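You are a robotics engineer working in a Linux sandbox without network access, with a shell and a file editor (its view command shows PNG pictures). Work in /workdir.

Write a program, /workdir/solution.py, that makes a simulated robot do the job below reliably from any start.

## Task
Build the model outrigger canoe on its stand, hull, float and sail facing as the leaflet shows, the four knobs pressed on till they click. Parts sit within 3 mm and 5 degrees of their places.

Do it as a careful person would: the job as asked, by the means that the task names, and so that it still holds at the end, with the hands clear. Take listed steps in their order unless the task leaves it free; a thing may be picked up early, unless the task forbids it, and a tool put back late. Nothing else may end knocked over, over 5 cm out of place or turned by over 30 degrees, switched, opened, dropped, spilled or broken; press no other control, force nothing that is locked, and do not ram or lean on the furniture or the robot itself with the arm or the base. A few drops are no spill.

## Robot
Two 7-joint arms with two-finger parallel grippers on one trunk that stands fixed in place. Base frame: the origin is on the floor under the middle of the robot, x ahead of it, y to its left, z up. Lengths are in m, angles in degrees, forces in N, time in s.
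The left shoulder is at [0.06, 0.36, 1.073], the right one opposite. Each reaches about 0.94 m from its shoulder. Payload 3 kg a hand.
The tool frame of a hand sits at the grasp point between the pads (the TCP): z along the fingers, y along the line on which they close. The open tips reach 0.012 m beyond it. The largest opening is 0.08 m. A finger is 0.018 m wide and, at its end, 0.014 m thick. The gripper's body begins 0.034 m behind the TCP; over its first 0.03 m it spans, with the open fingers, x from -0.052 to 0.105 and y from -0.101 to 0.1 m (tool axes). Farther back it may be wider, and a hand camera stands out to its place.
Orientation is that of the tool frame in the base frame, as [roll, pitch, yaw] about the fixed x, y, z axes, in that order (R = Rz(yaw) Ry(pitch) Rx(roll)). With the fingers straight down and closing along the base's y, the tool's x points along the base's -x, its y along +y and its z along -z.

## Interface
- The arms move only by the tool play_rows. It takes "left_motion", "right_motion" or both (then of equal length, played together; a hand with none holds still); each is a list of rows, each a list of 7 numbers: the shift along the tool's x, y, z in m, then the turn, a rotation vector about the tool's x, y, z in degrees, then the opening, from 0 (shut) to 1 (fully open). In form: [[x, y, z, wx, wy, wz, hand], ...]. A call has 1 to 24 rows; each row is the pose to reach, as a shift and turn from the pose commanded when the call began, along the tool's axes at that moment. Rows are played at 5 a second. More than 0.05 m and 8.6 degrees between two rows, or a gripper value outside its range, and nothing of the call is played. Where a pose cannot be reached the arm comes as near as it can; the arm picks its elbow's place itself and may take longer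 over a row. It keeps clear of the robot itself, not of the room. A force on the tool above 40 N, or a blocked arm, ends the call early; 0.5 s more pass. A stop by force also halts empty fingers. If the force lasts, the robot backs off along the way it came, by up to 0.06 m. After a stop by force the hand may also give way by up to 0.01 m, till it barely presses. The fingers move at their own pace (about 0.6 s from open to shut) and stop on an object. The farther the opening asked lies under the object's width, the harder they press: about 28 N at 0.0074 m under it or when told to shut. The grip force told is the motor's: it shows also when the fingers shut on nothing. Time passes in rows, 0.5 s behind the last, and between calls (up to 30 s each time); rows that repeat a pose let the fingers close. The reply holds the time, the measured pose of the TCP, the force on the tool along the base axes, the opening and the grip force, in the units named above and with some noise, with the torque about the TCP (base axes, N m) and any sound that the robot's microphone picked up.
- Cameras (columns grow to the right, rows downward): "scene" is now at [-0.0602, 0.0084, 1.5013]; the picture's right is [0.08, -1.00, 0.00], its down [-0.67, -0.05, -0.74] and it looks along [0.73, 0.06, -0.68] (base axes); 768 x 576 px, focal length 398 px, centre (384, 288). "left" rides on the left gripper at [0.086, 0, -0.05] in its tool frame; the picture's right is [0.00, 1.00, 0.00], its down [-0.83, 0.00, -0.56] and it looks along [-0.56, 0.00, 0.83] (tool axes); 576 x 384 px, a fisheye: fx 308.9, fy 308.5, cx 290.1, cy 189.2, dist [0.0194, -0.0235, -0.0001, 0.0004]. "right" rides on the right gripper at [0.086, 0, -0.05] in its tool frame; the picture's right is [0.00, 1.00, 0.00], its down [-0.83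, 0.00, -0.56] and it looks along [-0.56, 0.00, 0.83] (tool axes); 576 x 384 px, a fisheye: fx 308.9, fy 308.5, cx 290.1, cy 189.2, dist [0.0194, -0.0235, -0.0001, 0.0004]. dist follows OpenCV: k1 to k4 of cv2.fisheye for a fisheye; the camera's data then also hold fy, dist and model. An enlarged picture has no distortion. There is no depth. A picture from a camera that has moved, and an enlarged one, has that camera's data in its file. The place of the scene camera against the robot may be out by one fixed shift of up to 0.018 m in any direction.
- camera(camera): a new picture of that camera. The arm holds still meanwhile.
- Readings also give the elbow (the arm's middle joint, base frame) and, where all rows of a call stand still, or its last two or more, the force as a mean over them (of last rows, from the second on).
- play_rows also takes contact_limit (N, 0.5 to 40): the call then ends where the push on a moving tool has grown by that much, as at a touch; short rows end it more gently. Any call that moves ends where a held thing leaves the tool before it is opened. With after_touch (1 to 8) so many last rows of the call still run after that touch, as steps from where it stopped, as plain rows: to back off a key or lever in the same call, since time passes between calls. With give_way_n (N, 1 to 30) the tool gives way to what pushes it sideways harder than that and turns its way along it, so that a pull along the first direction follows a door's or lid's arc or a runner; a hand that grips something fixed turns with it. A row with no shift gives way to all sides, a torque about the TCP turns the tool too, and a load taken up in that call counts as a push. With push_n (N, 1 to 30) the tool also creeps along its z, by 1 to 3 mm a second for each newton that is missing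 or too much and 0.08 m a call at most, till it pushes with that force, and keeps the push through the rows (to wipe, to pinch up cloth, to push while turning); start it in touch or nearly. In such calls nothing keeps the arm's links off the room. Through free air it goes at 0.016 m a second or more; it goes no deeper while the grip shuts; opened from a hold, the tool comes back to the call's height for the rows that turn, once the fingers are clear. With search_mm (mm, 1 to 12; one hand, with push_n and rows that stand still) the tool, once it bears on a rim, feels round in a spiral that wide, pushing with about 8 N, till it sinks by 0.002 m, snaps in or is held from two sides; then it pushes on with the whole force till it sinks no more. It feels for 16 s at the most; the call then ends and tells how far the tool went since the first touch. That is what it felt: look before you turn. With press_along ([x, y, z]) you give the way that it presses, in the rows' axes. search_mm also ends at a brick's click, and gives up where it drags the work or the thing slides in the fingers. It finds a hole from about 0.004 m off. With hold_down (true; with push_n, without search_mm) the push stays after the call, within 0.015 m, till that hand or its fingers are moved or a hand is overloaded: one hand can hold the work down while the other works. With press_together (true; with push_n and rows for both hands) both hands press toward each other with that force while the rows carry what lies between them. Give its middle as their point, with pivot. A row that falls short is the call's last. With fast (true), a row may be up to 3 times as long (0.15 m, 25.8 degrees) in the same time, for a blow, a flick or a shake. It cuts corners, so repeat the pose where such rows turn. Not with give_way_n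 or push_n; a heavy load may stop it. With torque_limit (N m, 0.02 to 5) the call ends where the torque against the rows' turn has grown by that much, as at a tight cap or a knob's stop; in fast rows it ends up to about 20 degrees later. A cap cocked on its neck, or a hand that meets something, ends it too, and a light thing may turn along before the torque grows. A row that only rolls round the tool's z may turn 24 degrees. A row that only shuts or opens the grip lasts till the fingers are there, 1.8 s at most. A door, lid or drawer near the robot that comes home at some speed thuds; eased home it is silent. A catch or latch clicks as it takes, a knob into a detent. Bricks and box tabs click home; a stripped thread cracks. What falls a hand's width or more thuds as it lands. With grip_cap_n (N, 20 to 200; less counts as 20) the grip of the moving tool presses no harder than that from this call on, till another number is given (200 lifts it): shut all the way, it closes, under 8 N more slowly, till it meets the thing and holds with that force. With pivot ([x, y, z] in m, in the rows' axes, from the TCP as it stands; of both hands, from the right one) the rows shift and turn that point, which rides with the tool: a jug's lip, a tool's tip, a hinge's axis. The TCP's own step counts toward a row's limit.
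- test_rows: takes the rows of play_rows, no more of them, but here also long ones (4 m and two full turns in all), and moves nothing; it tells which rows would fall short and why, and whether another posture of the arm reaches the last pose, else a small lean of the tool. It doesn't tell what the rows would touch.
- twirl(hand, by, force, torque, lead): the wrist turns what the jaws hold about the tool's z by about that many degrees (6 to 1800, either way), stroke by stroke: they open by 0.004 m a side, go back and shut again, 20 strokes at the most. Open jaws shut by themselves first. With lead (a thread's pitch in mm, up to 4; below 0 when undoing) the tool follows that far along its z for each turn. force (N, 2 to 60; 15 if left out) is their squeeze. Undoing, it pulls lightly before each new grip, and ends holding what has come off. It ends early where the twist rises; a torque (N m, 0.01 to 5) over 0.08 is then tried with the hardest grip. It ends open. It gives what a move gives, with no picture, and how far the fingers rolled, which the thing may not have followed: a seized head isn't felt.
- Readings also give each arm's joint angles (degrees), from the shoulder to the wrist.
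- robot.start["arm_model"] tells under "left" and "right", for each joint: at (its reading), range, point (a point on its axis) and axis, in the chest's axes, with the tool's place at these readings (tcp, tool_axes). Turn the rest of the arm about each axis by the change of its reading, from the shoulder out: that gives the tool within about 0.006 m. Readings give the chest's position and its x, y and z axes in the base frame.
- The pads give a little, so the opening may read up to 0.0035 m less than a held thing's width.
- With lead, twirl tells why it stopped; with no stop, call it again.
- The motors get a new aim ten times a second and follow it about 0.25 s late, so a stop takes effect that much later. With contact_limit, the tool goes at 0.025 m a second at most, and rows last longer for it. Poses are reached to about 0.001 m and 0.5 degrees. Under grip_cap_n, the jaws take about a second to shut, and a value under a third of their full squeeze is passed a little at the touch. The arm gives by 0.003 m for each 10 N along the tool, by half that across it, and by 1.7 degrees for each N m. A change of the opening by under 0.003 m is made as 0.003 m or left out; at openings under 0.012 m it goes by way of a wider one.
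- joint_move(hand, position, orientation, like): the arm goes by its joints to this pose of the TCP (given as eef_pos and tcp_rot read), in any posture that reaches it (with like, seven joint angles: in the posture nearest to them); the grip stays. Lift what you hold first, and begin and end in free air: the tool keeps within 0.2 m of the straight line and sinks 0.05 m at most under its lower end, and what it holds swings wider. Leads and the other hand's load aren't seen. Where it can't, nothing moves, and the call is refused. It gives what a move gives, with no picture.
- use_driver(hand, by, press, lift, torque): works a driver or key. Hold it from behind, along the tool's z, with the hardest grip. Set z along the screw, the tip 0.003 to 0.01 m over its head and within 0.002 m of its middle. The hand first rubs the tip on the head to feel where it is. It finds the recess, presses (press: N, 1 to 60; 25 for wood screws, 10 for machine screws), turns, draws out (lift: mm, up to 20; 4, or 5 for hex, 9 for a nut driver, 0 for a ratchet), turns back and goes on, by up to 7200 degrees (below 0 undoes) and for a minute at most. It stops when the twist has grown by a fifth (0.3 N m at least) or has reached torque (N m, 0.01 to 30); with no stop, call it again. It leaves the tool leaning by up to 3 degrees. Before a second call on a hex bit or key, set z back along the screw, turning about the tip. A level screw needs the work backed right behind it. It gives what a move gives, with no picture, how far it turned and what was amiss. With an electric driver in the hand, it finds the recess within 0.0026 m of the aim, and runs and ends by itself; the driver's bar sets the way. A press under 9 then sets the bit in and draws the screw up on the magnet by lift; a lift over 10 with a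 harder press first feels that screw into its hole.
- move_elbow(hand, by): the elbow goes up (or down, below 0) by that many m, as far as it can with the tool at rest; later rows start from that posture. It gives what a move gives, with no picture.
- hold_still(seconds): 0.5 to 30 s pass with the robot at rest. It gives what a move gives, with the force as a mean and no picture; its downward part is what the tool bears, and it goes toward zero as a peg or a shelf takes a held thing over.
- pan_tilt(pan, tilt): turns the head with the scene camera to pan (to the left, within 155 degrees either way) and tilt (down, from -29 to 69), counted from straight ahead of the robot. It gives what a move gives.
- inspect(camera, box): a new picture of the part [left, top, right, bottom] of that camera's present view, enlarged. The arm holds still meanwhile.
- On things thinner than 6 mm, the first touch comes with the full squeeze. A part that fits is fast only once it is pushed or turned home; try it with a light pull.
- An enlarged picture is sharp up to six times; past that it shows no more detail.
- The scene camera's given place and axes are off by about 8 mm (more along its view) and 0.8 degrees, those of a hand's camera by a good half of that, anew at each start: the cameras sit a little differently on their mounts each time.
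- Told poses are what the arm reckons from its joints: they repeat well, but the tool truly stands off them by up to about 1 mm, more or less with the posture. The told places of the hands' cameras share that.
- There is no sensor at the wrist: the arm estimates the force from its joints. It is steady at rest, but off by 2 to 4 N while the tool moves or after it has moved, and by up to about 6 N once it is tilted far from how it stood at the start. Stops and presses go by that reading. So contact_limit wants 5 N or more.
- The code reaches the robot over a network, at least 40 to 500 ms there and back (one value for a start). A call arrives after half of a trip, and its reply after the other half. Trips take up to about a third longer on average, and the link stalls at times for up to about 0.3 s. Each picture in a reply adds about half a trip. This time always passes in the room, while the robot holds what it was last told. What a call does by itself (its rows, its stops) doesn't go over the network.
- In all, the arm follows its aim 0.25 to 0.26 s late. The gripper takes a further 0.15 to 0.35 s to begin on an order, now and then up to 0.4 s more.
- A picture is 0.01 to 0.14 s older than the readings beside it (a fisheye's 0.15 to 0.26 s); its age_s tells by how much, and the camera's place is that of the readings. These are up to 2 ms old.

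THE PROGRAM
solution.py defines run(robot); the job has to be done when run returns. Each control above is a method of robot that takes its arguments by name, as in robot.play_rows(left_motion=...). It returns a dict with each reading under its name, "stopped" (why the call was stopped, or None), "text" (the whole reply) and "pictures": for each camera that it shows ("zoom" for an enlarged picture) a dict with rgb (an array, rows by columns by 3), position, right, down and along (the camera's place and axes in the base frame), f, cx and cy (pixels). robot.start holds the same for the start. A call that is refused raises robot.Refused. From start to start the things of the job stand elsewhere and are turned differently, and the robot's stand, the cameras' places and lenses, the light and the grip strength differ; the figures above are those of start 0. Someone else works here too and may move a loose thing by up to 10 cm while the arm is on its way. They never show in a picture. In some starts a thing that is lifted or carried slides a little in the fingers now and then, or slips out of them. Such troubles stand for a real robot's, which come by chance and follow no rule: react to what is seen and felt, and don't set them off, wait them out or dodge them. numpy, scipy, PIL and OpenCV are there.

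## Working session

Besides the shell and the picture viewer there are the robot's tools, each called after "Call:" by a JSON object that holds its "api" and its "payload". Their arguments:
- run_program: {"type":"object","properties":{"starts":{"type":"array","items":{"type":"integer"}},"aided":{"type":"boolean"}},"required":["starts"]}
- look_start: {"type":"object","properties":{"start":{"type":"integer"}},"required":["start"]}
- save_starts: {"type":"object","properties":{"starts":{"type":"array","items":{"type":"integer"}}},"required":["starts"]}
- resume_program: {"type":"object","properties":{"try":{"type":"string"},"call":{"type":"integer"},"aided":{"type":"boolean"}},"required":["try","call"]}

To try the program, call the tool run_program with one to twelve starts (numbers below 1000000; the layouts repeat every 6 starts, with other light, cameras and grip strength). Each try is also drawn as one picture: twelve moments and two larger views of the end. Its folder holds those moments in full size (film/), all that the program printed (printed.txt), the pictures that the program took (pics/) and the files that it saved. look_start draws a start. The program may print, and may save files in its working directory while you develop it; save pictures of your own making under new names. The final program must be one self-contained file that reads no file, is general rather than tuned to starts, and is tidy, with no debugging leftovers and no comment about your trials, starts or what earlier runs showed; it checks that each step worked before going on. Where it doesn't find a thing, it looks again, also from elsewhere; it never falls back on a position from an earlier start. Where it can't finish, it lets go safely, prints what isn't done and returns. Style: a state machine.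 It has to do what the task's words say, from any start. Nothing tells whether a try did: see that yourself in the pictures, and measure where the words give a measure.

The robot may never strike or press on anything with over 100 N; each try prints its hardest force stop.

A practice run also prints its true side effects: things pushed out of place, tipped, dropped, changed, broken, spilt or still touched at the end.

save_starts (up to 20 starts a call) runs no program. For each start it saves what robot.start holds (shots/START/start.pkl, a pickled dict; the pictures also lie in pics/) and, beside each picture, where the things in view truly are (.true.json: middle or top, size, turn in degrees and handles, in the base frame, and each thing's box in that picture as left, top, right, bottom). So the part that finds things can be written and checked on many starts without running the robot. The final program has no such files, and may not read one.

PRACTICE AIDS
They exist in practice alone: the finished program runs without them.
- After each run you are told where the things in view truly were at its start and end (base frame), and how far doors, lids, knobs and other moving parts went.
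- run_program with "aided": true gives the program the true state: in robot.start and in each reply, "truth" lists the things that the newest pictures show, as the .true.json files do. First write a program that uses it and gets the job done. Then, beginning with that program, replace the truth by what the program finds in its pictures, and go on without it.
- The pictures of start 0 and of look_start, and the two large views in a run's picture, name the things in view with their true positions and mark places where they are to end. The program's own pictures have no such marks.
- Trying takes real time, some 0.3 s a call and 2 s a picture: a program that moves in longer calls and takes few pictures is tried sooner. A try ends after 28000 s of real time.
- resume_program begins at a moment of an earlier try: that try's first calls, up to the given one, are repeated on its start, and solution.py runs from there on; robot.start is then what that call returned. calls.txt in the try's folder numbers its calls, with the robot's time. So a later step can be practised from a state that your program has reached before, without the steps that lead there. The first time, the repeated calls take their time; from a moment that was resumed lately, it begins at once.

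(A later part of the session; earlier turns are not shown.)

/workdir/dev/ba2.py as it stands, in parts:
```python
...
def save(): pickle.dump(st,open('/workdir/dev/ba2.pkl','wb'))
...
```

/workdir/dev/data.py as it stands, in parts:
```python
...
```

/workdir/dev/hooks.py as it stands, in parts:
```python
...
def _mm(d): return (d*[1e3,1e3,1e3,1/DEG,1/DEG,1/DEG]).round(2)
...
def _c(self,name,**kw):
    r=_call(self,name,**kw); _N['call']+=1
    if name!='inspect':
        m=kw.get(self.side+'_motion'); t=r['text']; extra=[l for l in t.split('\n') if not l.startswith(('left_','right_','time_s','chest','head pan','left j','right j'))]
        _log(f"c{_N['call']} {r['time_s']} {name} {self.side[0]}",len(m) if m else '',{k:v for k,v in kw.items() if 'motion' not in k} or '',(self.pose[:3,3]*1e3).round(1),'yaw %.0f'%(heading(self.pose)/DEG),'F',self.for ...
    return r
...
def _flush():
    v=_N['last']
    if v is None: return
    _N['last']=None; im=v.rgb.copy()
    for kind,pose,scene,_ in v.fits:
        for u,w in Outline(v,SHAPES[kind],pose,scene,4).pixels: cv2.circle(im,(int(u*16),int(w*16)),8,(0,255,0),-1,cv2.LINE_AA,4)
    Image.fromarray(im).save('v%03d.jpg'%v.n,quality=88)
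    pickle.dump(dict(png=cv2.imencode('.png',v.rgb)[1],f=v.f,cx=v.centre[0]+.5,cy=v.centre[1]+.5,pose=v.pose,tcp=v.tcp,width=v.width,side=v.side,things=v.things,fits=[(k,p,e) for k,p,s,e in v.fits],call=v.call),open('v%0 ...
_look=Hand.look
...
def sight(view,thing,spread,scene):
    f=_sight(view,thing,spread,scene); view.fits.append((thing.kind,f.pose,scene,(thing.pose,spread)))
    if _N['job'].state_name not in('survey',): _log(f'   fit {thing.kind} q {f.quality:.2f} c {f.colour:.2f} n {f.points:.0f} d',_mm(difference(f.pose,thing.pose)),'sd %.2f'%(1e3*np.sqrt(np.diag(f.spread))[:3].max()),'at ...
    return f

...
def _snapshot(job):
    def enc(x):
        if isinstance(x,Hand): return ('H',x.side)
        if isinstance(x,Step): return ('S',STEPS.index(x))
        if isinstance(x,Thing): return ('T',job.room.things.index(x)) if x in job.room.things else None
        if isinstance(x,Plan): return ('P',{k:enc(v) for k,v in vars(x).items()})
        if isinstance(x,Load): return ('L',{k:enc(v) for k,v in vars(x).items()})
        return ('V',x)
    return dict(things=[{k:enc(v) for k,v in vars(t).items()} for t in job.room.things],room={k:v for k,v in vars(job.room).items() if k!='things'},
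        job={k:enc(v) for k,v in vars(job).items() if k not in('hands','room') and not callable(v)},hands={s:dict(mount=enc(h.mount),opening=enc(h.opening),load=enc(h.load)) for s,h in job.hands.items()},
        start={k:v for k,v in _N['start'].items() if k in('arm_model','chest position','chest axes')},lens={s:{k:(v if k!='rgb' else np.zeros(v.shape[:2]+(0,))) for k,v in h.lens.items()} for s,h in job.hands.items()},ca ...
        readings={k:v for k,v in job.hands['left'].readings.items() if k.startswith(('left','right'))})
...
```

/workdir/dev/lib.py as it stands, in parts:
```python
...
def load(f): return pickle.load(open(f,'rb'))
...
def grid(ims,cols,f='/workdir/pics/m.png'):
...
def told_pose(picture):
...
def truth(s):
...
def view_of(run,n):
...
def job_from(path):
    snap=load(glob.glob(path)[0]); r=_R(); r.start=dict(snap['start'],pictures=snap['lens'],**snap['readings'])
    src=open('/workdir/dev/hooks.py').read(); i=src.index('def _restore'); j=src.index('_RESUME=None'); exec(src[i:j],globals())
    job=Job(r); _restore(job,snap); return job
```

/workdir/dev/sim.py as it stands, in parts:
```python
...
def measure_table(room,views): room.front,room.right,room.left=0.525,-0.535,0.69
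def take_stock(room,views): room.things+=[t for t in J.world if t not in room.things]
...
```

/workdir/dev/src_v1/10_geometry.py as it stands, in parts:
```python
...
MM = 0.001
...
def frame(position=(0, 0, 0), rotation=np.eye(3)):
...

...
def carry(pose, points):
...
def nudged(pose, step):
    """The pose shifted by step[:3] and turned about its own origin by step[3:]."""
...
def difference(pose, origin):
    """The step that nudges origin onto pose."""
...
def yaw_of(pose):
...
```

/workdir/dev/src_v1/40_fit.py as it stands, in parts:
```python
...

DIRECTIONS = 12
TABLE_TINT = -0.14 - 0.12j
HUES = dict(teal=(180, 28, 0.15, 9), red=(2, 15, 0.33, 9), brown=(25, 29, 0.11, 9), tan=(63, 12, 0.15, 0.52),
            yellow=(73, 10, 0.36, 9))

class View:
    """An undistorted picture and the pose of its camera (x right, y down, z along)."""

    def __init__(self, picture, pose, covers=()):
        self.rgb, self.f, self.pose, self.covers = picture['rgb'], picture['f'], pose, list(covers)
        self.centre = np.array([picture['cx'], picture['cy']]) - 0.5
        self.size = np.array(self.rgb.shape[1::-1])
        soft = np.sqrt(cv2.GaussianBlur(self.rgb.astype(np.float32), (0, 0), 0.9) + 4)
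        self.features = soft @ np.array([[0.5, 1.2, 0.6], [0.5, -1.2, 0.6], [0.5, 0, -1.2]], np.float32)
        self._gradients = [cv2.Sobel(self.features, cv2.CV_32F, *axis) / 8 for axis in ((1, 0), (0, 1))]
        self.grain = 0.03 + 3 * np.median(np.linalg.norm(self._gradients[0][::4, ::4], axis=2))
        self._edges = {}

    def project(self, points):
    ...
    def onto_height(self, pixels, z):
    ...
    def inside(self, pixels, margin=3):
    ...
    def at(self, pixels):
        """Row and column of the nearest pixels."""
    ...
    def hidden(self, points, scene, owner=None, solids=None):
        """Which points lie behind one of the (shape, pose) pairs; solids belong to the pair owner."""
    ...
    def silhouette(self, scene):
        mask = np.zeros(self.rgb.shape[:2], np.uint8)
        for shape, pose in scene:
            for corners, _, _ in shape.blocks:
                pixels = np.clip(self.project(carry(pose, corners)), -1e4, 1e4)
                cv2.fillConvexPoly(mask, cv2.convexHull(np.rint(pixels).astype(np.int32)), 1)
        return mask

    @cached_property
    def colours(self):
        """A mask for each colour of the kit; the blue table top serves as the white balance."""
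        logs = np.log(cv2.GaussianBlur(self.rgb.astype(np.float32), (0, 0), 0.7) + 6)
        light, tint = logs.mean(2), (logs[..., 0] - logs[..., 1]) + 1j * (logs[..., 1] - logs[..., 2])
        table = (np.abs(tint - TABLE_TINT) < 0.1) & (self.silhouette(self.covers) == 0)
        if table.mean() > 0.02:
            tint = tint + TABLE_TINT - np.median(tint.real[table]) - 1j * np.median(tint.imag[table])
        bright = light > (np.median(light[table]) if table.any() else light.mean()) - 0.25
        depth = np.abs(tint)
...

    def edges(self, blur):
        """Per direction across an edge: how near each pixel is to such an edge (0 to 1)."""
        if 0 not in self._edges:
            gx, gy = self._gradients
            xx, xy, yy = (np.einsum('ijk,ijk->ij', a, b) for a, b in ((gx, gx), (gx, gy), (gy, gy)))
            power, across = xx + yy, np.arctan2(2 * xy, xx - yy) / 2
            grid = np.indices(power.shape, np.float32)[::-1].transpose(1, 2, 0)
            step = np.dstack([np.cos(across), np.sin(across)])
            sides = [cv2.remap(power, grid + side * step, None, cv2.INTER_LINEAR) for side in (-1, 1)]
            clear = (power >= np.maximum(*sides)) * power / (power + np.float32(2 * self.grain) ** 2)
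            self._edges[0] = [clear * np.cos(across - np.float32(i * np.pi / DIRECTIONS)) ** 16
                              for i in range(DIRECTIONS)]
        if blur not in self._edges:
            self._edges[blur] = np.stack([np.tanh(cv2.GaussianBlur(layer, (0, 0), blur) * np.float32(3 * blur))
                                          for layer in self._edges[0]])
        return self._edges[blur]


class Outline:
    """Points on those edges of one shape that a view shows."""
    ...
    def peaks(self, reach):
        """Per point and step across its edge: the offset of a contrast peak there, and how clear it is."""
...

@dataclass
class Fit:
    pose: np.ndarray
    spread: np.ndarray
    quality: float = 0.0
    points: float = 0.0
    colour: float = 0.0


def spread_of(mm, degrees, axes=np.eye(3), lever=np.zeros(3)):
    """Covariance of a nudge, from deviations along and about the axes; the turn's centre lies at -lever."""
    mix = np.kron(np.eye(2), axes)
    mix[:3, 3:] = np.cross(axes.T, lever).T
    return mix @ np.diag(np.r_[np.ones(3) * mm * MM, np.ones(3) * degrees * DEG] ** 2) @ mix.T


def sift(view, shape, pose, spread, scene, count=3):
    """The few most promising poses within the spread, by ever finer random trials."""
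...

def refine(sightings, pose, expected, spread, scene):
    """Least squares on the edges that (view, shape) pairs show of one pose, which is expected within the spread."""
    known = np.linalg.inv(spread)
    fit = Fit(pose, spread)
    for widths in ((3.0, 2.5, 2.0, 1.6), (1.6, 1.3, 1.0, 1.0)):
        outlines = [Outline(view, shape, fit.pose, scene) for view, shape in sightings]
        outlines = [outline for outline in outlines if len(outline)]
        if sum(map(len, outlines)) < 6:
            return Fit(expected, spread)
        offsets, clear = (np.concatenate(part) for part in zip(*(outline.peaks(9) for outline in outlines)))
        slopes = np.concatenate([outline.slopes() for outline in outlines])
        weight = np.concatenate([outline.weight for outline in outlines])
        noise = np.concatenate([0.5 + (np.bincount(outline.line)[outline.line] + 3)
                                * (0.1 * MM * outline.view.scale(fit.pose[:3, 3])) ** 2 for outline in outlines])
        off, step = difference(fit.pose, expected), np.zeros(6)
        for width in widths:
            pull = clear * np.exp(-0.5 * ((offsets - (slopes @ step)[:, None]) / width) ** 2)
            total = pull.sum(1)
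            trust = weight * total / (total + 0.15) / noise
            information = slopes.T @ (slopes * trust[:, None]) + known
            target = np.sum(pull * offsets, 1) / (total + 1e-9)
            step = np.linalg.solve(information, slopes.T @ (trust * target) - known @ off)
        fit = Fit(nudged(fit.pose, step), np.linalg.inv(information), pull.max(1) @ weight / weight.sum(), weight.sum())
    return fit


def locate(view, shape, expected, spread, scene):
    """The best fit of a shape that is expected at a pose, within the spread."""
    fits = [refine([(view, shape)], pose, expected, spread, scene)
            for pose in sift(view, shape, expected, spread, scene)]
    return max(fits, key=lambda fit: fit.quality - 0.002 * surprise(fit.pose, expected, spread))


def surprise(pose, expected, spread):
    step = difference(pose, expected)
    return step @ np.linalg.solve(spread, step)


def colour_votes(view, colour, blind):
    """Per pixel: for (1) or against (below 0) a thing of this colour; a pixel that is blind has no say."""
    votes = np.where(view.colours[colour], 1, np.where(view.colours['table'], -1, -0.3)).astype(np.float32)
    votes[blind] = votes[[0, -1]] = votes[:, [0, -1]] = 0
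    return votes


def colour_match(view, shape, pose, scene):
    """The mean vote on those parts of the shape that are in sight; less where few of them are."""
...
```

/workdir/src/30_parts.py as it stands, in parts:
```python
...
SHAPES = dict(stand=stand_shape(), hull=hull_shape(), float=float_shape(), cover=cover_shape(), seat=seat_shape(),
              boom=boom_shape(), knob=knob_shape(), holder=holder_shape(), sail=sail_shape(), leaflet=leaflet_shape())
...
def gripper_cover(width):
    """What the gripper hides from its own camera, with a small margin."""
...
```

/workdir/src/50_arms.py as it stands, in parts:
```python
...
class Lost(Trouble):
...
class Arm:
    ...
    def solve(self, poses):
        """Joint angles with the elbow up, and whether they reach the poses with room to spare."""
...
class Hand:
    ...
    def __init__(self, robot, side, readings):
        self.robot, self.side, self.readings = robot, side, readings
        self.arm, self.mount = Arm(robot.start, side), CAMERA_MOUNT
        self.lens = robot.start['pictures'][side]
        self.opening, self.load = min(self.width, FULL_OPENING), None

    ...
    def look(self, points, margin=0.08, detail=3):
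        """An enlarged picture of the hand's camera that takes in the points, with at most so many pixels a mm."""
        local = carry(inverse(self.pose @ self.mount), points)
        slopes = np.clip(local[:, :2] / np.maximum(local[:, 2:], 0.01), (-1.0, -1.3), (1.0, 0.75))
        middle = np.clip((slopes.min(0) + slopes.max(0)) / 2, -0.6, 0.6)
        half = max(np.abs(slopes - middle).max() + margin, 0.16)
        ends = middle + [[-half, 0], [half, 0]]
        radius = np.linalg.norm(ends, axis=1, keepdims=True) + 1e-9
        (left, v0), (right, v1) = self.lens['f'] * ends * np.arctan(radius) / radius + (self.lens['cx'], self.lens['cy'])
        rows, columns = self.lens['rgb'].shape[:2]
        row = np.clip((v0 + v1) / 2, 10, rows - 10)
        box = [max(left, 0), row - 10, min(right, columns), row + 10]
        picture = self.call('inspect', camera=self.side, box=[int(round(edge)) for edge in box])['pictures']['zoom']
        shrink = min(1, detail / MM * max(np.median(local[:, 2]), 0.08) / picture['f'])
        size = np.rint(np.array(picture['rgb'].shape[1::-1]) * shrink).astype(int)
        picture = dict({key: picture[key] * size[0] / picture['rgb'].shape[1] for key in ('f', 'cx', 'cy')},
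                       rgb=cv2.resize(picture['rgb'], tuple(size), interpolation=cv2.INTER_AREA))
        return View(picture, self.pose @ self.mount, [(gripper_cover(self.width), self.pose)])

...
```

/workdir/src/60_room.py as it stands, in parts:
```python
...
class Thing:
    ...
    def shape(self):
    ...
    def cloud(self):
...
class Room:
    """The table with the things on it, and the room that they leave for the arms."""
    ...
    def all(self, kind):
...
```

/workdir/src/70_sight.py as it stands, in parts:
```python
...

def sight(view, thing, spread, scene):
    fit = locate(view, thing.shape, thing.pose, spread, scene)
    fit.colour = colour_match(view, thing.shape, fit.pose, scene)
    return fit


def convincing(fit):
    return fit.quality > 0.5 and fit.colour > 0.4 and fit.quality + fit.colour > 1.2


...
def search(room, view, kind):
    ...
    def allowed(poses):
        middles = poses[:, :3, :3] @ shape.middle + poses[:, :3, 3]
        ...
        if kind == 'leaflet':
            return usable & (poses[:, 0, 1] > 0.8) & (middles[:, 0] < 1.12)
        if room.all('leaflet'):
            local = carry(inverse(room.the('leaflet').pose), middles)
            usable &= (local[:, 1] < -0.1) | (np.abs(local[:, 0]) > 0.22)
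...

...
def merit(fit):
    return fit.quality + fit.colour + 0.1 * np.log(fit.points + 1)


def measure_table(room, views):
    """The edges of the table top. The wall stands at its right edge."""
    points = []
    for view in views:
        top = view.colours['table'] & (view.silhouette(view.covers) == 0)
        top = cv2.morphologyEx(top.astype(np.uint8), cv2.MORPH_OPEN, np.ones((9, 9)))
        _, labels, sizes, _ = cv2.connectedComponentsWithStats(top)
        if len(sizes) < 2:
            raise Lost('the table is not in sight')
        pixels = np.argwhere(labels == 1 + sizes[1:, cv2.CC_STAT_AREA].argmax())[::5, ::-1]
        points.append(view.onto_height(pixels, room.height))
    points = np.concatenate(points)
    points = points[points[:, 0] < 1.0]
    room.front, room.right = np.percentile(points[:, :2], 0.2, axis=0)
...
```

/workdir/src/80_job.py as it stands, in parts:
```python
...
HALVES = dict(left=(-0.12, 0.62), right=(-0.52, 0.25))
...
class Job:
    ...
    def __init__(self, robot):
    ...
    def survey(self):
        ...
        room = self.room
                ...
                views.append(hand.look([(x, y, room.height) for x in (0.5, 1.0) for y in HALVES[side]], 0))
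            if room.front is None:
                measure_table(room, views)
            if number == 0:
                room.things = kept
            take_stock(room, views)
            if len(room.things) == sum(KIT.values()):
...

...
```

View /workdir/pics/m.png

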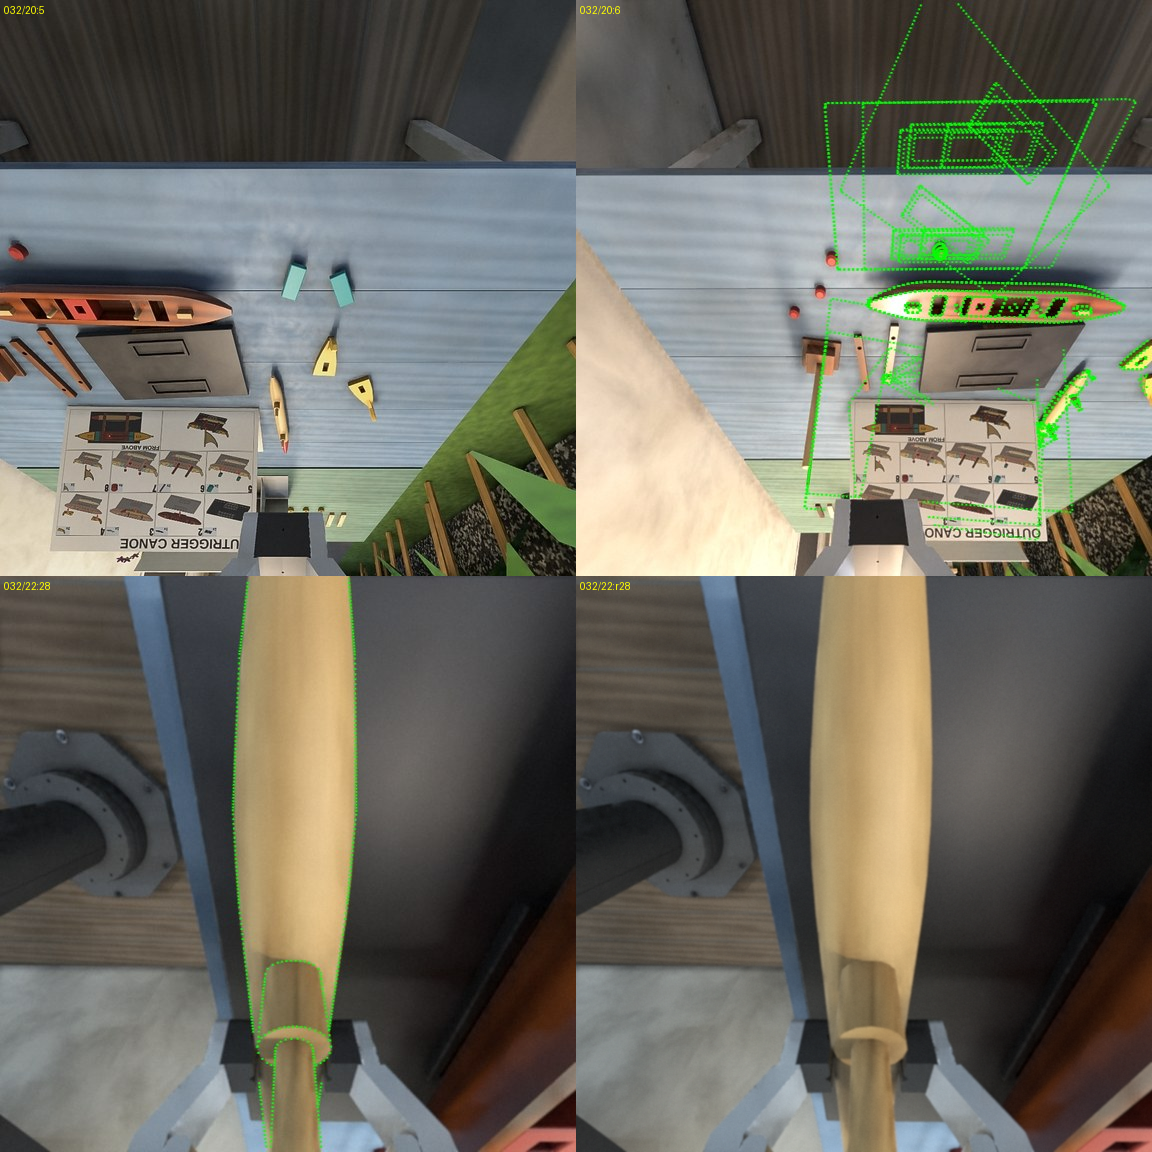

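```bash
cd /workdir && ls shots | sort -n | tr '\n' ' '; ls shots/5/pics; python3 -c "
import json;d=json.load(open('shots/5/pics/000_left.json'));print(d)"; cat > /tmp/r.py <<'EOF'
exec(open('/workdir/dev/lib.py').read())
vs=[view_of('032_start20',n) for n in (5,6)]
for v in vs: v.fits=[]
room=Room(); measure_table(room,vs); print(room.front,room.right,room.left); take_stock(room,vs)
for t in room.things: print(t.kind,(t.middle*1e3).round(),round(yaw_of(t.pose)))
EOF
python3 /tmp/r.py
```

```text
0 1 2 3 4 5 6 7 8 9 10 11 000_left.json
000_left.png
000_left.true.json
000_right.json
000_right.png
000_right.true.json
000_scene.json
000_scene.png
000_scene.true.json
{'position': [0.4679, 0.1181, 1.0993], 'right': [0.0005, 1.0, -0.0011], 'down': [0.8268, 0.0001, 0.5626], 'along': [0.5626, -0.0012, -0.8268], 'f': 308.9, 'cx': 290.1, 'cy': 189.2, 'fy': 308.5, 'dist': [0.0194, -0.0235, -0.0001, 0.0004], 'model': 'fisheye', 'age_s': 0.241}
0.5316948171967152 -0.07462774649127746 0.6943821571433056
stand [812.  76. 751.] -87
hull [674.  27. 772.] -91
leaflet [1034.   14.  873.] -91
float [954. 272. 772.] 5
seat [662. 367. 749.] -66
seat [651. 298. 749.] 72
knob [614. -61. 747.] 81
```

Call:
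{"api": "save_starts", "payload": {"starts": [1002,1003,1004,1005,1006,1007,1008,1009,1010,1011,1012,1013,1014,1015,1016,1017,1018,1019,1020,1021]}}

```text
shots/1002: start.pkl, pics/000_scene.true.json, pics/000_right.true.json, pics/000_left.true.json
shots/1003: start.pkl, pics/000_scene.true.json, pics/000_right.true.json, pics/000_left.true.json
shots/1004: start.pkl, pics/000_scene.true.json, pics/000_right.true.json, pics/000_left.true.json
shots/1005: start.pkl, pics/000_scene.true.json, pics/000_right.true.json, pics/000_left.true.json
shots/1006: start.pkl, pics/000_scene.true.json, pics/000_right.true.json, pics/000_left.true.json
shots/1007: start.pkl, pics/000_scene.true.json, pics/000_right.true.json, pics/000_left.true.json
shots/1008: start.pkl, pics/000_scene.true.json, pics/000_right.true.json, pics/000_left.true.json
shots/1009: start.pkl, pics/000_scene.true.json, pics/000_right.true.json, pics/000_left.true.json
shots/1010: start.pkl, pics/000_scene.true.json, pics/000_right.true.json, pics/000_left.true.json
shots/1011: start.pkl, pics/000_scene.true.json, pics/000_right.true.json, pics/000_left.true.json
shots/1012: start.pkl, pics/000_scene.true.json, pics/000_right.true.json, pics/000_left.true.json
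shots/1013: start.pkl, pics/000_scene.true.json, pics/000_right.true.json, pics/000_left.true.json
shots/1014: start.pkl, pics/000_scene.true.json, pics/000_right.true.json, pics/000_left.true.json
shots/1015: start.pkl, pics/000_scene.true.json, pics/000_right.true.json, pics/000_left.true.json
shots/1016: start.pkl, pics/000_scene.true.json, pics/000_right.true.json, pics/000_left.true.json
shots/1017: start.pkl, pics/000_scene.true.json, pics/000_right.true.json, pics/000_left.true.json
shots/1018: start.pkl, pics/000_scene.true.json, pics/000_right.true.json, pics/000_left.true.json
shots/1019: start.pkl, pics/000_scene.true.json, pics/000_right.true.json, pics/000_left.true.json
shots/1020: start.pkl, pics/000_scene.true.json, pics/000_right.true.json, pics/000_left.true.json
shots/1021: start.pkl, pics/000_scene.true.json, pics/000_right.true.json, pics/000_left.true.json
```

Call:
{"api": "save_starts", "payload": {"starts": [1022,1023,1024,1025,1026,1027,1028,1029,1030,1031,1032,1033,1034,1035,1036,1037,1038,1039,1040,1041]}}

```text
shots/1022: start.pkl, pics/000_scene.true.json, pics/000_right.true.json, pics/000_left.true.json
shots/1023: start.pkl, pics/000_scene.true.json, pics/000_right.true.json, pics/000_left.true.json
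shots/1024: start.pkl, pics/000_scene.true.json, pics/000_right.true.json, pics/000_left.true.json
shots/1025: start.pkl, pics/000_scene.true.json, pics/000_right.true.json, pics/000_left.true.json
shots/1026: start.pkl, pics/000_scene.true.json, pics/000_right.true.json, pics/000_left.true.json
shots/1027: start.pkl, pics/000_scene.true.json, pics/000_right.true.json, pics/000_left.true.json
shots/1028: start.pkl, pics/000_scene.true.json, pics/000_right.true.json, pics/000_left.true.json
shots/1029: start.pkl, pics/000_scene.true.json, pics/000_right.true.json, pics/000_left.true.json
shots/1030: start.pkl, pics/000_scene.true.json, pics/000_right.true.json, pics/000_left.true.json
shots/1031: start.pkl, pics/000_scene.true.json, pics/000_right.true.json, pics/000_left.true.json
shots/1032: start.pkl, pics/000_scene.true.json, pics/000_right.true.json, pics/000_left.true.json
shots/1033: start.pkl, pics/000_scene.true.json, pics/000_right.true.json, pics/000_left.true.json
shots/1034: start.pkl, pics/000_scene.true.json, pics/000_right.true.json, pics/000_left.true.json
shots/1035: start.pkl, pics/000_scene.true.json, pics/000_right.true.json, pics/000_left.true.json
shots/1036: start.pkl, pics/000_scene.true.json, pics/000_right.true.json, pics/000_left.true.json
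shots/1037: start.pkl, pics/000_scene.true.json, pics/000_right.true.json, pics/000_left.true.json
shots/1038: start.pkl, pics/000_scene.true.json, pics/000_right.true.json, pics/000_left.true.json
shots/1039: start.pkl, pics/000_scene.true.json, pics/000_right.true.json, pics/000_left.true.json
shots/1040: start.pkl, pics/000_scene.true.json, pics/000_right.true.json, pics/000_left.true.json
shots/1041: start.pkl, pics/000_scene.true.json, pics/000_right.true.json, pics/000_left.true.json
```

```bash
cd /workdir && python3 - <<'EOF'
from PIL import Image
W=Image.new('RGB',(8*192,5*256))
for i,s in enumerate(range(1002,1042)):
    for j,c in enumerate(('left','right')):
        W.paste(Image.open(f'shots/{s}/pics/000_{c}.png').resize((192,128),Image.LANCZOS),(i%8*192,i//8*256+j*128))
W.save('pics/m.png')
EOF
```

```text
(no output)
```

View /workdir/pics/m.png

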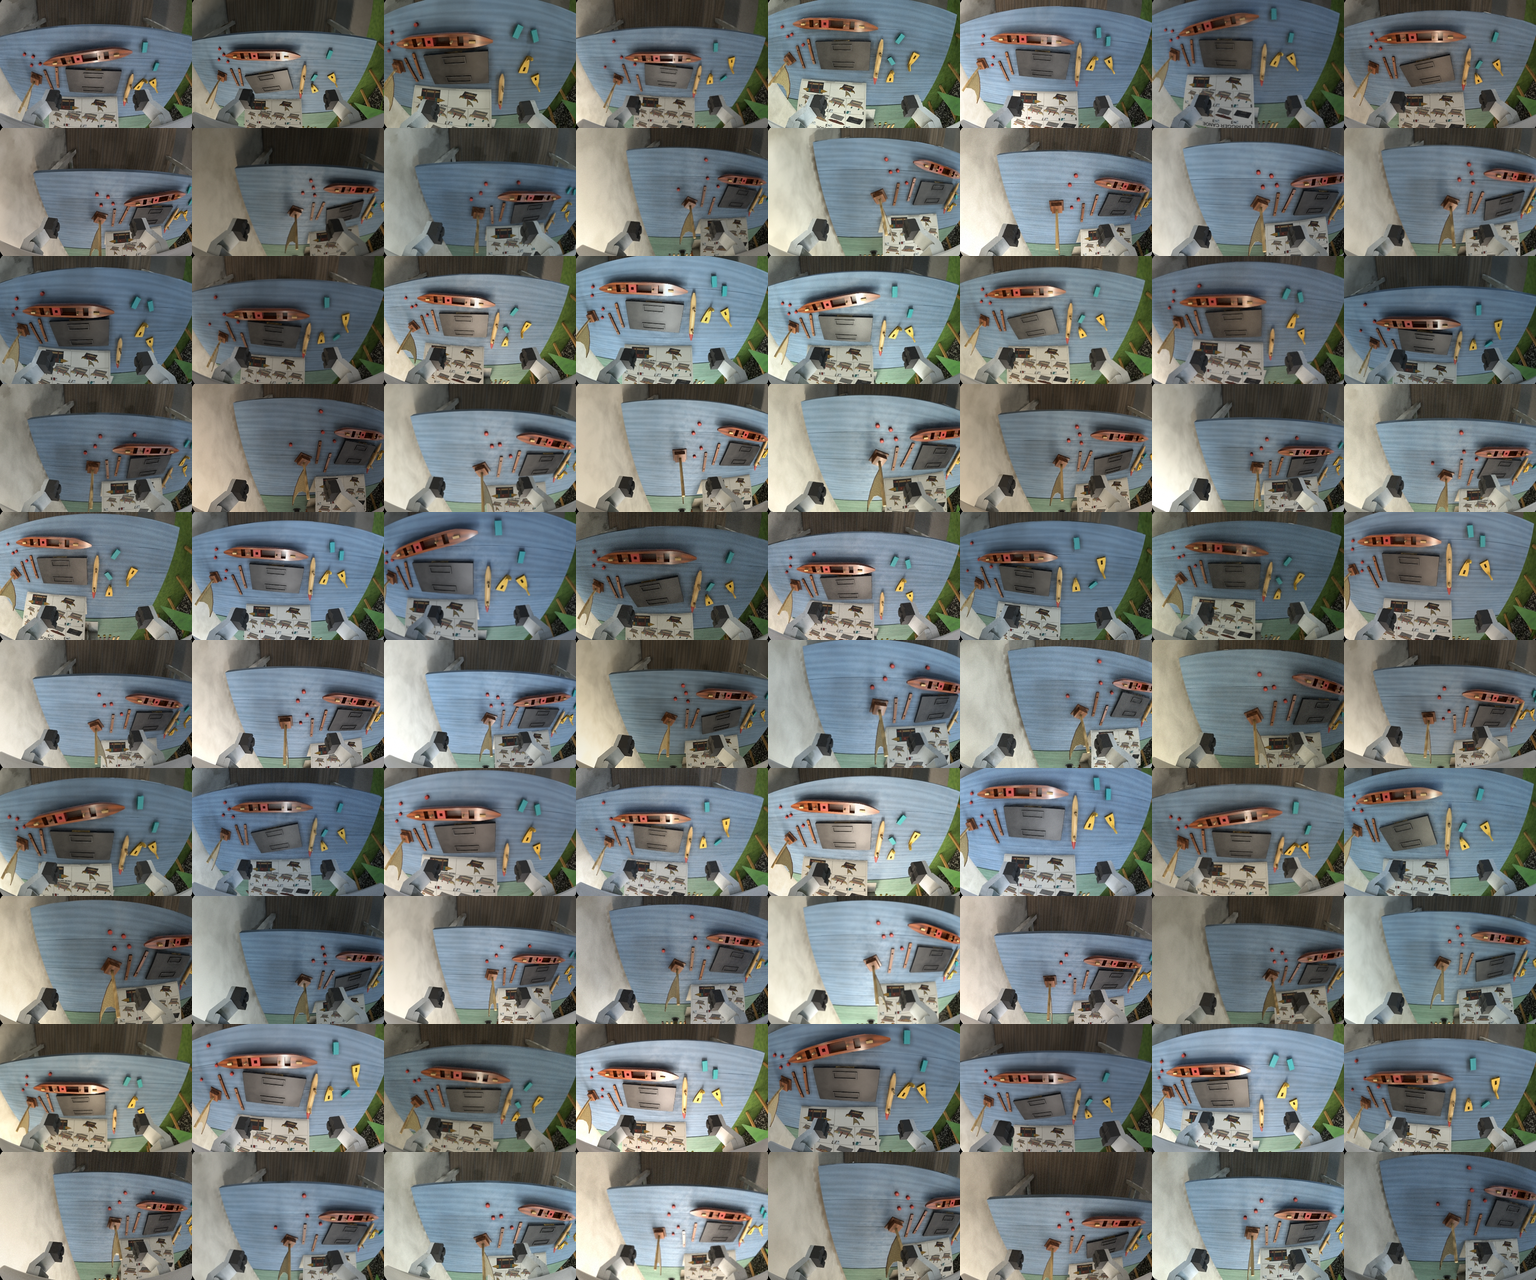

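```bash
cd /workdir && cat >> dev/data.py <<'EOF'
def start_view(s,side,f=250):
    st=load(f'/workdir/shots/{s}/start.pkl'); p=st['pictures'][side]
    K=np.array([[p['f'],0,p['cx']-.5],[0,p['fy'],p['cy']-.5],[0,0,1]]); W,H=576,350
    Kn=np.array([[f,0,W/2-.5],[0,f,H/2-.5],[0,0,1.]])
    m=cv2.fisheye.initUndistortRectifyMap(K,np.array(p['dist']),np.eye(3),Kn,(W,H),cv2.CV_32FC1)
    rgb=cv2.remap(np.ascontiguousarray(p['rgb']),*m,cv2.INTER_CUBIC,borderMode=cv2.BORDER_REPLICATE)
    tcp=frame(st[side+'_eef_pos'],Rotation.from_euler('xyz',st[side+'_tcp_rot'],degrees=True).as_matrix())
    v=View(dict(rgb=rgb,f=f,cx=W/2,cy=H/2),told_pose(p),[(gripper_cover(0.08),tcp)]); v.fits=[]
    return v
def logs_of(v):
    L=np.log(cv2.GaussianBlur(v.rgb.astype(np.float32),(0,0),0.7)+6)
    return np.dstack([L[...,0]-L[...,1],L[...,1]-L[...,2],L.mean(2)])
EOF
cat > /tmp/r.py <<'EOF'
exec(open('/workdir/dev/data.py').read())
S={}; refs=[]
def table_ref(v):
    g=np.array([(x,y,0.74) for x in np.arange(.55,.95,.01) for y in np.arange(-.5,.65,.01)]); px=v.project(g); ok=v.inside(px)
    return np.median(logs_of(v)[v.at(px[ok])],0)
def sample(v,ref,things,tag):
    L=logs_of(v)-ref; sc=[(SHAPES[k],p) for k,p in things]
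    for i,(k,p) in enumerate(things):
        for col,pts in SHAPES[k].paint:
            pts=carry(p,pts); px=v.project(pts); ok=v.inside(px)&~v.hidden(pts,sc[:i]+sc[i+1:])
            if ok.any(): S.setdefault((tag,k,col),[]).append(L[v.at(px[ok])])
    g=np.array([(x,y,0.74) for x in np.arange(.55,.95,.015) for y in np.arange(-.5,.65,.015)]); px=v.project(g); ok=v.inside(px)
    m=cv2.dilate(v.silhouette(sc+v.covers),np.ones((9,9))); ok&=m[v.at(px)]==0
    if ok.any(): S.setdefault((tag,'table','table'),[]).append(L[v.at(px[ok])])
for s in range(1002,1042):
    T=truth(s)
    for side in('left','right'):
        v=start_view(s,side); ref=table_ref(v); refs.append(ref); sc=[(SHAPES[k],p) for k,p in T]; TT=[]
        for i,(k,p) in enumerate(T):
            if v.inside(v.project(carry(p,SHAPES[k].middle))): p=locate(v,SHAPES[k],p,spread_of([4,4,1],[.1,.1,1]),sc[:i]+sc[i+1:]).pose
            TT.append((k,p))
        sample(v,ref,TT,'far')
for d in sorted(glob.glob('/workdir/runs/029*')+glob.glob('/workdir/runs/032*')):
    run=os.path.basename(d); ref={'left':table_ref(view_of(run,5)),'right':table_ref(view_of(run,6))}; refs+=list(ref.values())
    for n in range(7,min(120,len(glob.glob(d+'/v*.pkl'))),3):
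        v=view_of(run,n)
        if 0<len(v.d['fits'])<4: sample(v,ref[v.d['side']],[(k,p) for k,p,_ in v.d['things']],'near')
S={k:np.concatenate(x) for k,x in S.items()}; pickle.dump((S,refs),open('/workdir/dev/col.pkl','wb'))
print(np.percentile(refs,[0,5,50,95,100],axis=0))
EOF
python3 /tmp/r.py; cat > /tmp/p.py <<'EOF'
exec(open('/workdir/dev/lib.py').read())
S,refs=load('/workdir/dev/col.pkl'); ims=[]
keys=[('table','table'),('stand','dark'),('leaflet','white'),('hull','brown'),('boom','brown'),('holder','brown'),('float','tan'),('sail','tan'),('cover','yellow'),('knob','red'),('seat','teal')]
for k in keys:
    im=np.zeros((300,380,3),np.float32)
    for c,tag in((0,'far'),(1,'near')):
        x=S[(tag,*k)]; H,_,_=np.histogram2d(-x[:,1],x[:,0],bins=(100,127),range=((-1.2,0.3),(-0.7,1.2)))
        im[...,c]=cv2.resize(np.sqrt(H/H.max()).astype(np.float32),(380,300),interpolation=cv2.INTER_NEAREST)*255
    im=im.astype(np.uint8)
    for t in np.arange(-0.6,1.21,0.2):
        im[:,min(int((t+0.7)*200),379),2]=255 if abs(t)<.01 else 110
        r=int((1.2-t)*200)
        if r<300: im[r,:,2]=255 if abs(t)<.01 else 110
    cv2.putText(im,k[0]+' L %.1f %.1f %.1f'%tuple(np.percentile(np.r_[S[('far',*k)],S[('near',*k)]][:,2],[3,50,97])),(3,14),0,0.5,(255,255,255)); ims.append(im)
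grid(ims,4)
EOF
python3 /tmp/p.py
```

```text
[[-0.214 -0.194  4.411]
 [-0.182 -0.151  4.545]
 [-0.125 -0.09   4.813]
 [-0.075 -0.028  5.084]
 [-0.028 -0.008  5.245]]
```

View /workdir/pics/m.png

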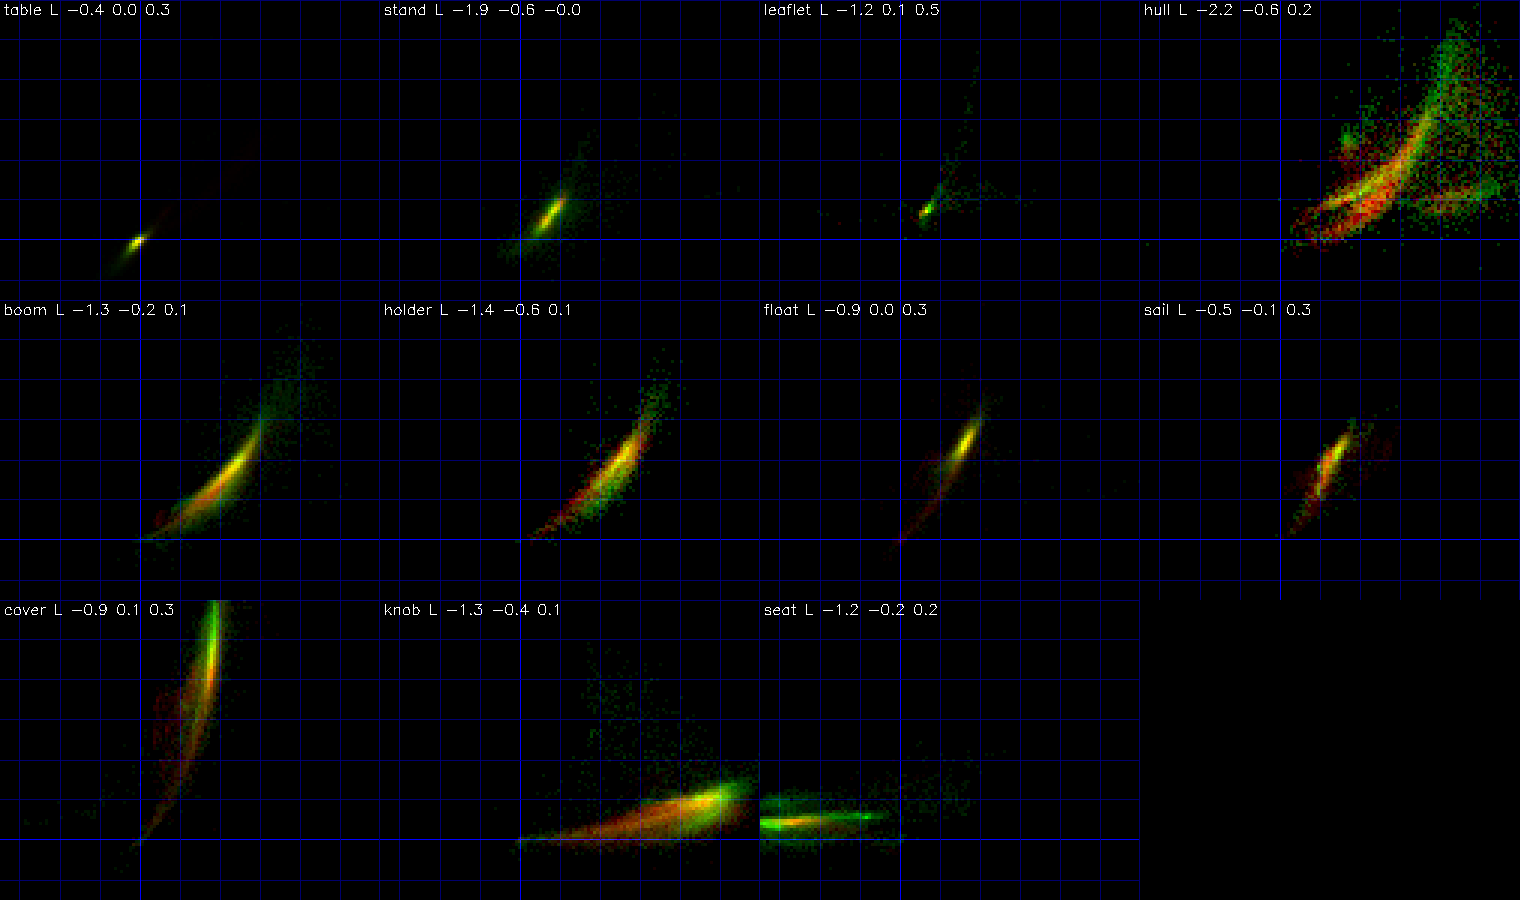

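```bash
cd /workdir && python3 - <<'EOF'
def sub(f,a,b):
    s=open(f).read(); assert s.count(a)==1,(f,a,s.count(a)); open(f,'w').write(s.replace(a,b))
def between(f,a,b,new):
    s=open(f).read(); i=s.index(a); j=s.index(b,i); open(f,'w').write(s[:i]+new+s[j:])
f='src/40_fit.py'
between(f,'TABLE_TINT =','class View','''
# A colour is a curve of (log red/green, log green/blue, width), counted from the tint of the table top.
COLOURS = dict(table=[(-0.16, -0.22, 0.06), (0.01, 0.01, 0.05)],
               grey=[(0.11, 0.07, 0.05), (0.25, 0.25, 0.08)],
               brown=[(0.22, 0.12, 0.06), (0.45, 0.3, 0.1), (0.65, 0.55, 0.14), (0.9, 1.1, 0.22)],
               tan=[(0.22, 0.28, 0.06), (0.4, 0.66, 0.09)],
               yellow=[(0.27, 0.55, 0.08), (0.36, 1.0, 0.11), (0.4, 2.5, 0.2)],
               red=[(0.4, 0.05, 0.06), (1.0, 0.17, 0.14), (2.0, 0.4, 0.3)],
               teal=[(-0.22, 0.1, 0.1), (-2.0, 0.1, 0.25)])


''')
sub(f,"DIRECTIONS = 12\n\n","DIRECTIONS = 12\n\n") 
sub(f,'''    def __init__(self, picture, pose, covers=()):
        self.rgb, self.f, self.pose, self.covers = picture['rgb'], picture['f'], pose, list(covers)
''','''    def __init__(self, picture, pose, covers=(), balance=0j):
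        self.rgb, self.f, self.pose, self.covers = picture['rgb'], picture['f'], pose, list(covers)
        self.balance = balance
''')
between(f,'    @cached_property\n    def colours','    def edges','''    def tints(self):
        logs = np.log(cv2.GaussianBlur(self.rgb.astype(np.float32), (0, 0), 0.7) + 6)
        return (logs[..., 0] - logs[..., 1]) + 1j * (logs[..., 1] - logs[..., 2])

    def tint_at(self, points):
        """The middle tint of those points that the view shows."""
        pixels = self.project(points)
        tints = self.tints()[self.at(pixels[self.inside(pixels)])]
        return np.median(tints.real) + 1j * np.median(tints.imag)

    @cached_property
    def colours(self):
        """A mask for each colour."""
        tints, masks = self.tints() - np.complex64(self.balance), {}
        for name, curve in COLOURS.items():
            masks[name] = np.zeros(tints.shape, bool)
            for (x0, y0, width0), (x1, y1, width1) in zip(curve, curve[1:]):
                start, way = complex(x0, y0), complex(x1 - x0, y1 - y0)
                share = np.clip(((tints - start) / way).real, 0, 1)
                masks[name] |= np.abs(tints - start - share * way) < width0 + share * (width1 - width0)
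        return masks

''')
between(f,'@dataclass\nclass Fit','def spread_of','''@dataclass
class Fit:
    """Quality is the share of the outline that lies on edges; proof is that share of the points that fix the pose."""
    pose: np.ndarray
    quality: float = 0.0
    proof: float = 0.0
    points: float = 0.0
    colour: float = 0.0
    surprise: float = 0.0

    @property
    def merit(self):
        return 0.6 * self.quality + 0.4 * self.proof + 0.3 * self.colour - 0.002 * self.surprise


''')
between(f,'def refine','def colour_votes','''def refine(sightings, pose, expected, spread, scene):
    """Least squares on the edges that (view, shape) pairs show of one pose, which is expected within the spread."""
    known = np.linalg.inv(spread)
    for widths in ((3.0, 2.5, 2.0, 1.6), (1.6, 1.3, 1.0, 1.0)):
        outlines = [Outline(view, shape, pose, scene) for view, shape in sightings]
        outlines = [outline for outline in outlines if len(outline)]
        if sum(map(len, outlines)) < 6:
            return Fit(expected)
        offsets, clear = (np.concatenate(part) for part in zip(*(outline.peaks(9) for outline in outlines)))
        slopes = np.concatenate([outline.slopes() for outline in outlines])
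        weight = np.concatenate([outline.weight for outline in outlines])
        company = np.concatenate([np.bincount(outline.line)[outline.line] for outline in outlines])
        rounding = 0.12 * MM * np.linalg.norm(slopes[:, :3], axis=1)
        noise = 0.5 + (company + 3) * rounding ** 2
        off, step = difference(pose, expected), np.zeros(6)
        for width in widths:
            misses = (offsets - (slopes @ step)[:, None]) / np.hypot(width, 1.5 * rounding)[:, None]
            pull = clear * np.exp(-0.5 * misses ** 2)
            total = pull.sum(1)
            trust = weight * total / (total + 0.15) / noise
            target = np.sum(pull * offsets, 1) / (total + 1e-9)
            step = np.linalg.solve(slopes.T @ (slopes * trust[:, None]) + known, slopes.T @ (trust * target) - known @ off)
        pose = nudged(pose, step)
    weighted = slopes * (weight / noise)[:, None]
    leverage = np.sum(slopes @ np.linalg.inv(slopes.T @ weighted + known) * weighted, 1)
    off, match = difference(pose, expected), pull.max(1)
    return Fit(pose, match @ weight / weight.sum(), match @ leverage / leverage.sum(), weight.sum(), 0, off @ known @ off)


def locate(view, shape, expected, spread, scene):
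    """The best fit of a shape that is expected at a pose, within the spread."""
    fits = [refine([(view, shape)], pose, expected, spread, scene)
            for pose in [expected] + sift(view, shape, expected, spread, scene)]
    for fit in fits:
        fit.colour = colour_match(view, shape, fit.pose, scene)
    return max(fits, key=lambda fit: fit.merit)


''')
f='src/30_parts.py'
s=open(f).read().replace("'dark'","'grey'").replace("'white'","'grey'"); open(f,'w').write(s)
f='src/70_sight.py'
between(f,'def sight','def convincing','''def sight(view, thing, spread, scene):
    return locate(view, thing.shape, thing.pose, spread, scene)


''')
between(f,'def measure_table','    points = np.concatenate(points)','''def measure_table(room, views):
    """The edges of the table top. The wall stands at its right edge."""
    points = []
    for view in views:
        top = view.colours['table'] & (view.silhouette(view.covers) == 0)
        top = cv2.morphologyEx(top.astype(np.uint8), cv2.MORPH_OPEN, np.ones((9, 9)))
        _, labels, sizes, _ = cv2.connectedComponentsWithStats(top)
        large = np.flatnonzero(sizes[:, cv2.CC_STAT_AREA] > 0.03 * top.size)
        pixels = np.argwhere(np.isin(labels, large[large > 0]))[::5, ::-1]
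        if not len(pixels):
            raise Lost('the table is not in sight')
        points.append(view.onto_height(pixels, room.height))
''')
sub(f,"return fit.quality + fit.colour + 0.1 * np.log(fit.points + 1)","return fit.merit + 0.5 * fit.colour + 0.1 * np.log(fit.points + 1)")
sub(f,'''        if room.all('leaflet'):
''','''        usable &= (poses[:, 0, :3] @ shape.cloud[::20].T).min(1) + poses[:, 0, 3] > room.front - 0.04
        if room.all('leaflet'):
''')
f='src/50_arms.py'
sub(f,"[(gripper_cover(self.width), self.pose)])","[(gripper_cover(self.width), self.pose)], self.balance)")
sub(f,"self.lens = robot.start['pictures'][side]","self.lens, self.balance = robot.start['pictures'][side], 0j")
f='src/80_job.py'
sub(f,'''            if room.front is None:
''','''            if room.front is None:
                for hand, view in zip(self.hands.values(), views):
                    top = itertools.product(np.linspace(0.56, 0.95, 40), np.linspace(*HALVES[hand.side], 70), [room.height])
                    hand.balance = view.balance = view.tint_at(np.array(list(top)))
''')
f='dev/hooks.py'
s=open(f).read()
s=s.replace("""c {f.colour:.2f} n {f.points:.0f} d',_mm(difference(f.pose,thing.pose)),'sd %.2f'%(1e3*np.sqrt(np.diag(f.spread))[:3].max()),'at'""","""p {f.proof:.2f} c {f.colour:.2f} n {f.points:.0f} d',_mm(difference(f.pose,thing.pose)),'at'""")
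s=s.replace("dict(mount=enc(h.mount),","dict(mount=enc(h.mount),balance=enc(h.balance),").replace("pose=v.pose,tcp","pose=v.pose,balance=v.balance,tcp")
s=s.replace("{k:v for k,v in kw.items() if 'motion' not in k} or ''","{k:v for k,v in kw.items() if 'motion' not in k and name!='joint_move'} or ''")
open(f,'w').write(s)
f='dev/lib.py'
s=open(f).read()
s=s.replace("v.d=d\n    return v","""v.d=d; v.fits=[]
    if d.get('balance'): v.balance=d['balance']
    elif n in(5,6): v.balance=table_tint(v)
    elif n>6:
        key=(run,d['side'])
        if key not in _BAL: _BAL[key]=view_of(run,5 if d['side']=='left' else 6).balance
        v.balance=_BAL[key]
    return v
_BAL={}
def table_tint(v): return v.tint_at(np.array([(x,y,0.74) for x in np.arange(.56,.95,.01) for y in np.arange(-.5,.65,.01)]))""")
open(f,'w').write(s)
f='dev/data.py'
s=open(f).read().replace("v.fits=[]\n    return v","v.fits=[]; v.balance=table_tint(v)\n    return v"); open(f,'w').write(s)
EOF
cat > /tmp/p.py <<'EOF'
exec(open('/workdir/dev/lib.py').read())
S,refs=load('/workdir/dev/col.pkl')
print(' '*24,*['%6s'%c for c in COLOURS])
for k,x in sorted(S.items(),key=lambda a:a[0][1:]):
    if k[2]=='table' and k[1]!='table' or (k[1]=='hull' and k[2]!='brown') or k[1:]==('float','red'): continue
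    v=View.__new__(View); v.balance=0; v.tints=lambda:(x[:,0]+1j*x[:,1])
    print('%24s'%' '.join(k),*['%6.2f'%m.mean() for m in v.colours.values()])
EOF
python3 /tmp/p.py
```

```text
                          table   grey  brown    tan yellow    red   teal
          far boom brown   0.00   0.11   0.98   0.00   0.00   0.00   0.00
         near boom brown   0.00   0.08   0.96   0.00   0.00   0.00   0.00
        far cover yellow   0.00   0.01   0.00   0.14   0.89   0.00   0.00
       near cover yellow   0.00   0.01   0.00   0.06   0.96   0.00   0.00
           far float tan   0.01   0.06   0.00   0.92   0.18   0.00   0.00
          near float tan   0.00   0.02   0.00   0.98   0.23   0.00   0.00
        far holder brown   0.00   0.08   0.98   0.00   0.00   0.00   0.00
       near holder brown   0.00   0.02   0.97   0.00   0.00   0.00   0.00
          far hull brown   0.00   0.05   0.60   0.02   0.00   0.11   0.00
         near hull brown   0.00   0.04   0.59   0.04   0.01   0.16   0.00
            far knob red   0.00   0.00   0.00   0.00   0.00   0.95   0.00
           near knob red   0.00   0.00   0.01   0.01   0.00   0.92   0.00
       far leaflet white   0.00   0.93   0.08   0.06   0.00   0.00   0.01
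      near leaflet white   0.00   0.86   0.11   0.11   0.03   0.00   0.01
            far sail tan   0.00   0.23   0.02   0.88   0.06   0.00   0.00
           near sail tan   0.00   0.15   0.01   0.92   0.08   0.00   0.00
           far seat teal   0.00   0.00   0.00   0.00   0.00   0.00   0.99
          near seat teal   0.00   0.01   0.00   0.00   0.00   0.00   0.95
          far stand dark   0.01   0.98   0.25   0.01   0.00   0.00   0.00
         near stand dark   0.03   0.85   0.25   0.03   0.00   0.00   0.00
         far table table   0.98   0.01   0.01   0.00   0.00   0.00   0.00
        near table table   0.99   0.00   0.00   0.00   0.00   0.00   0.00
```

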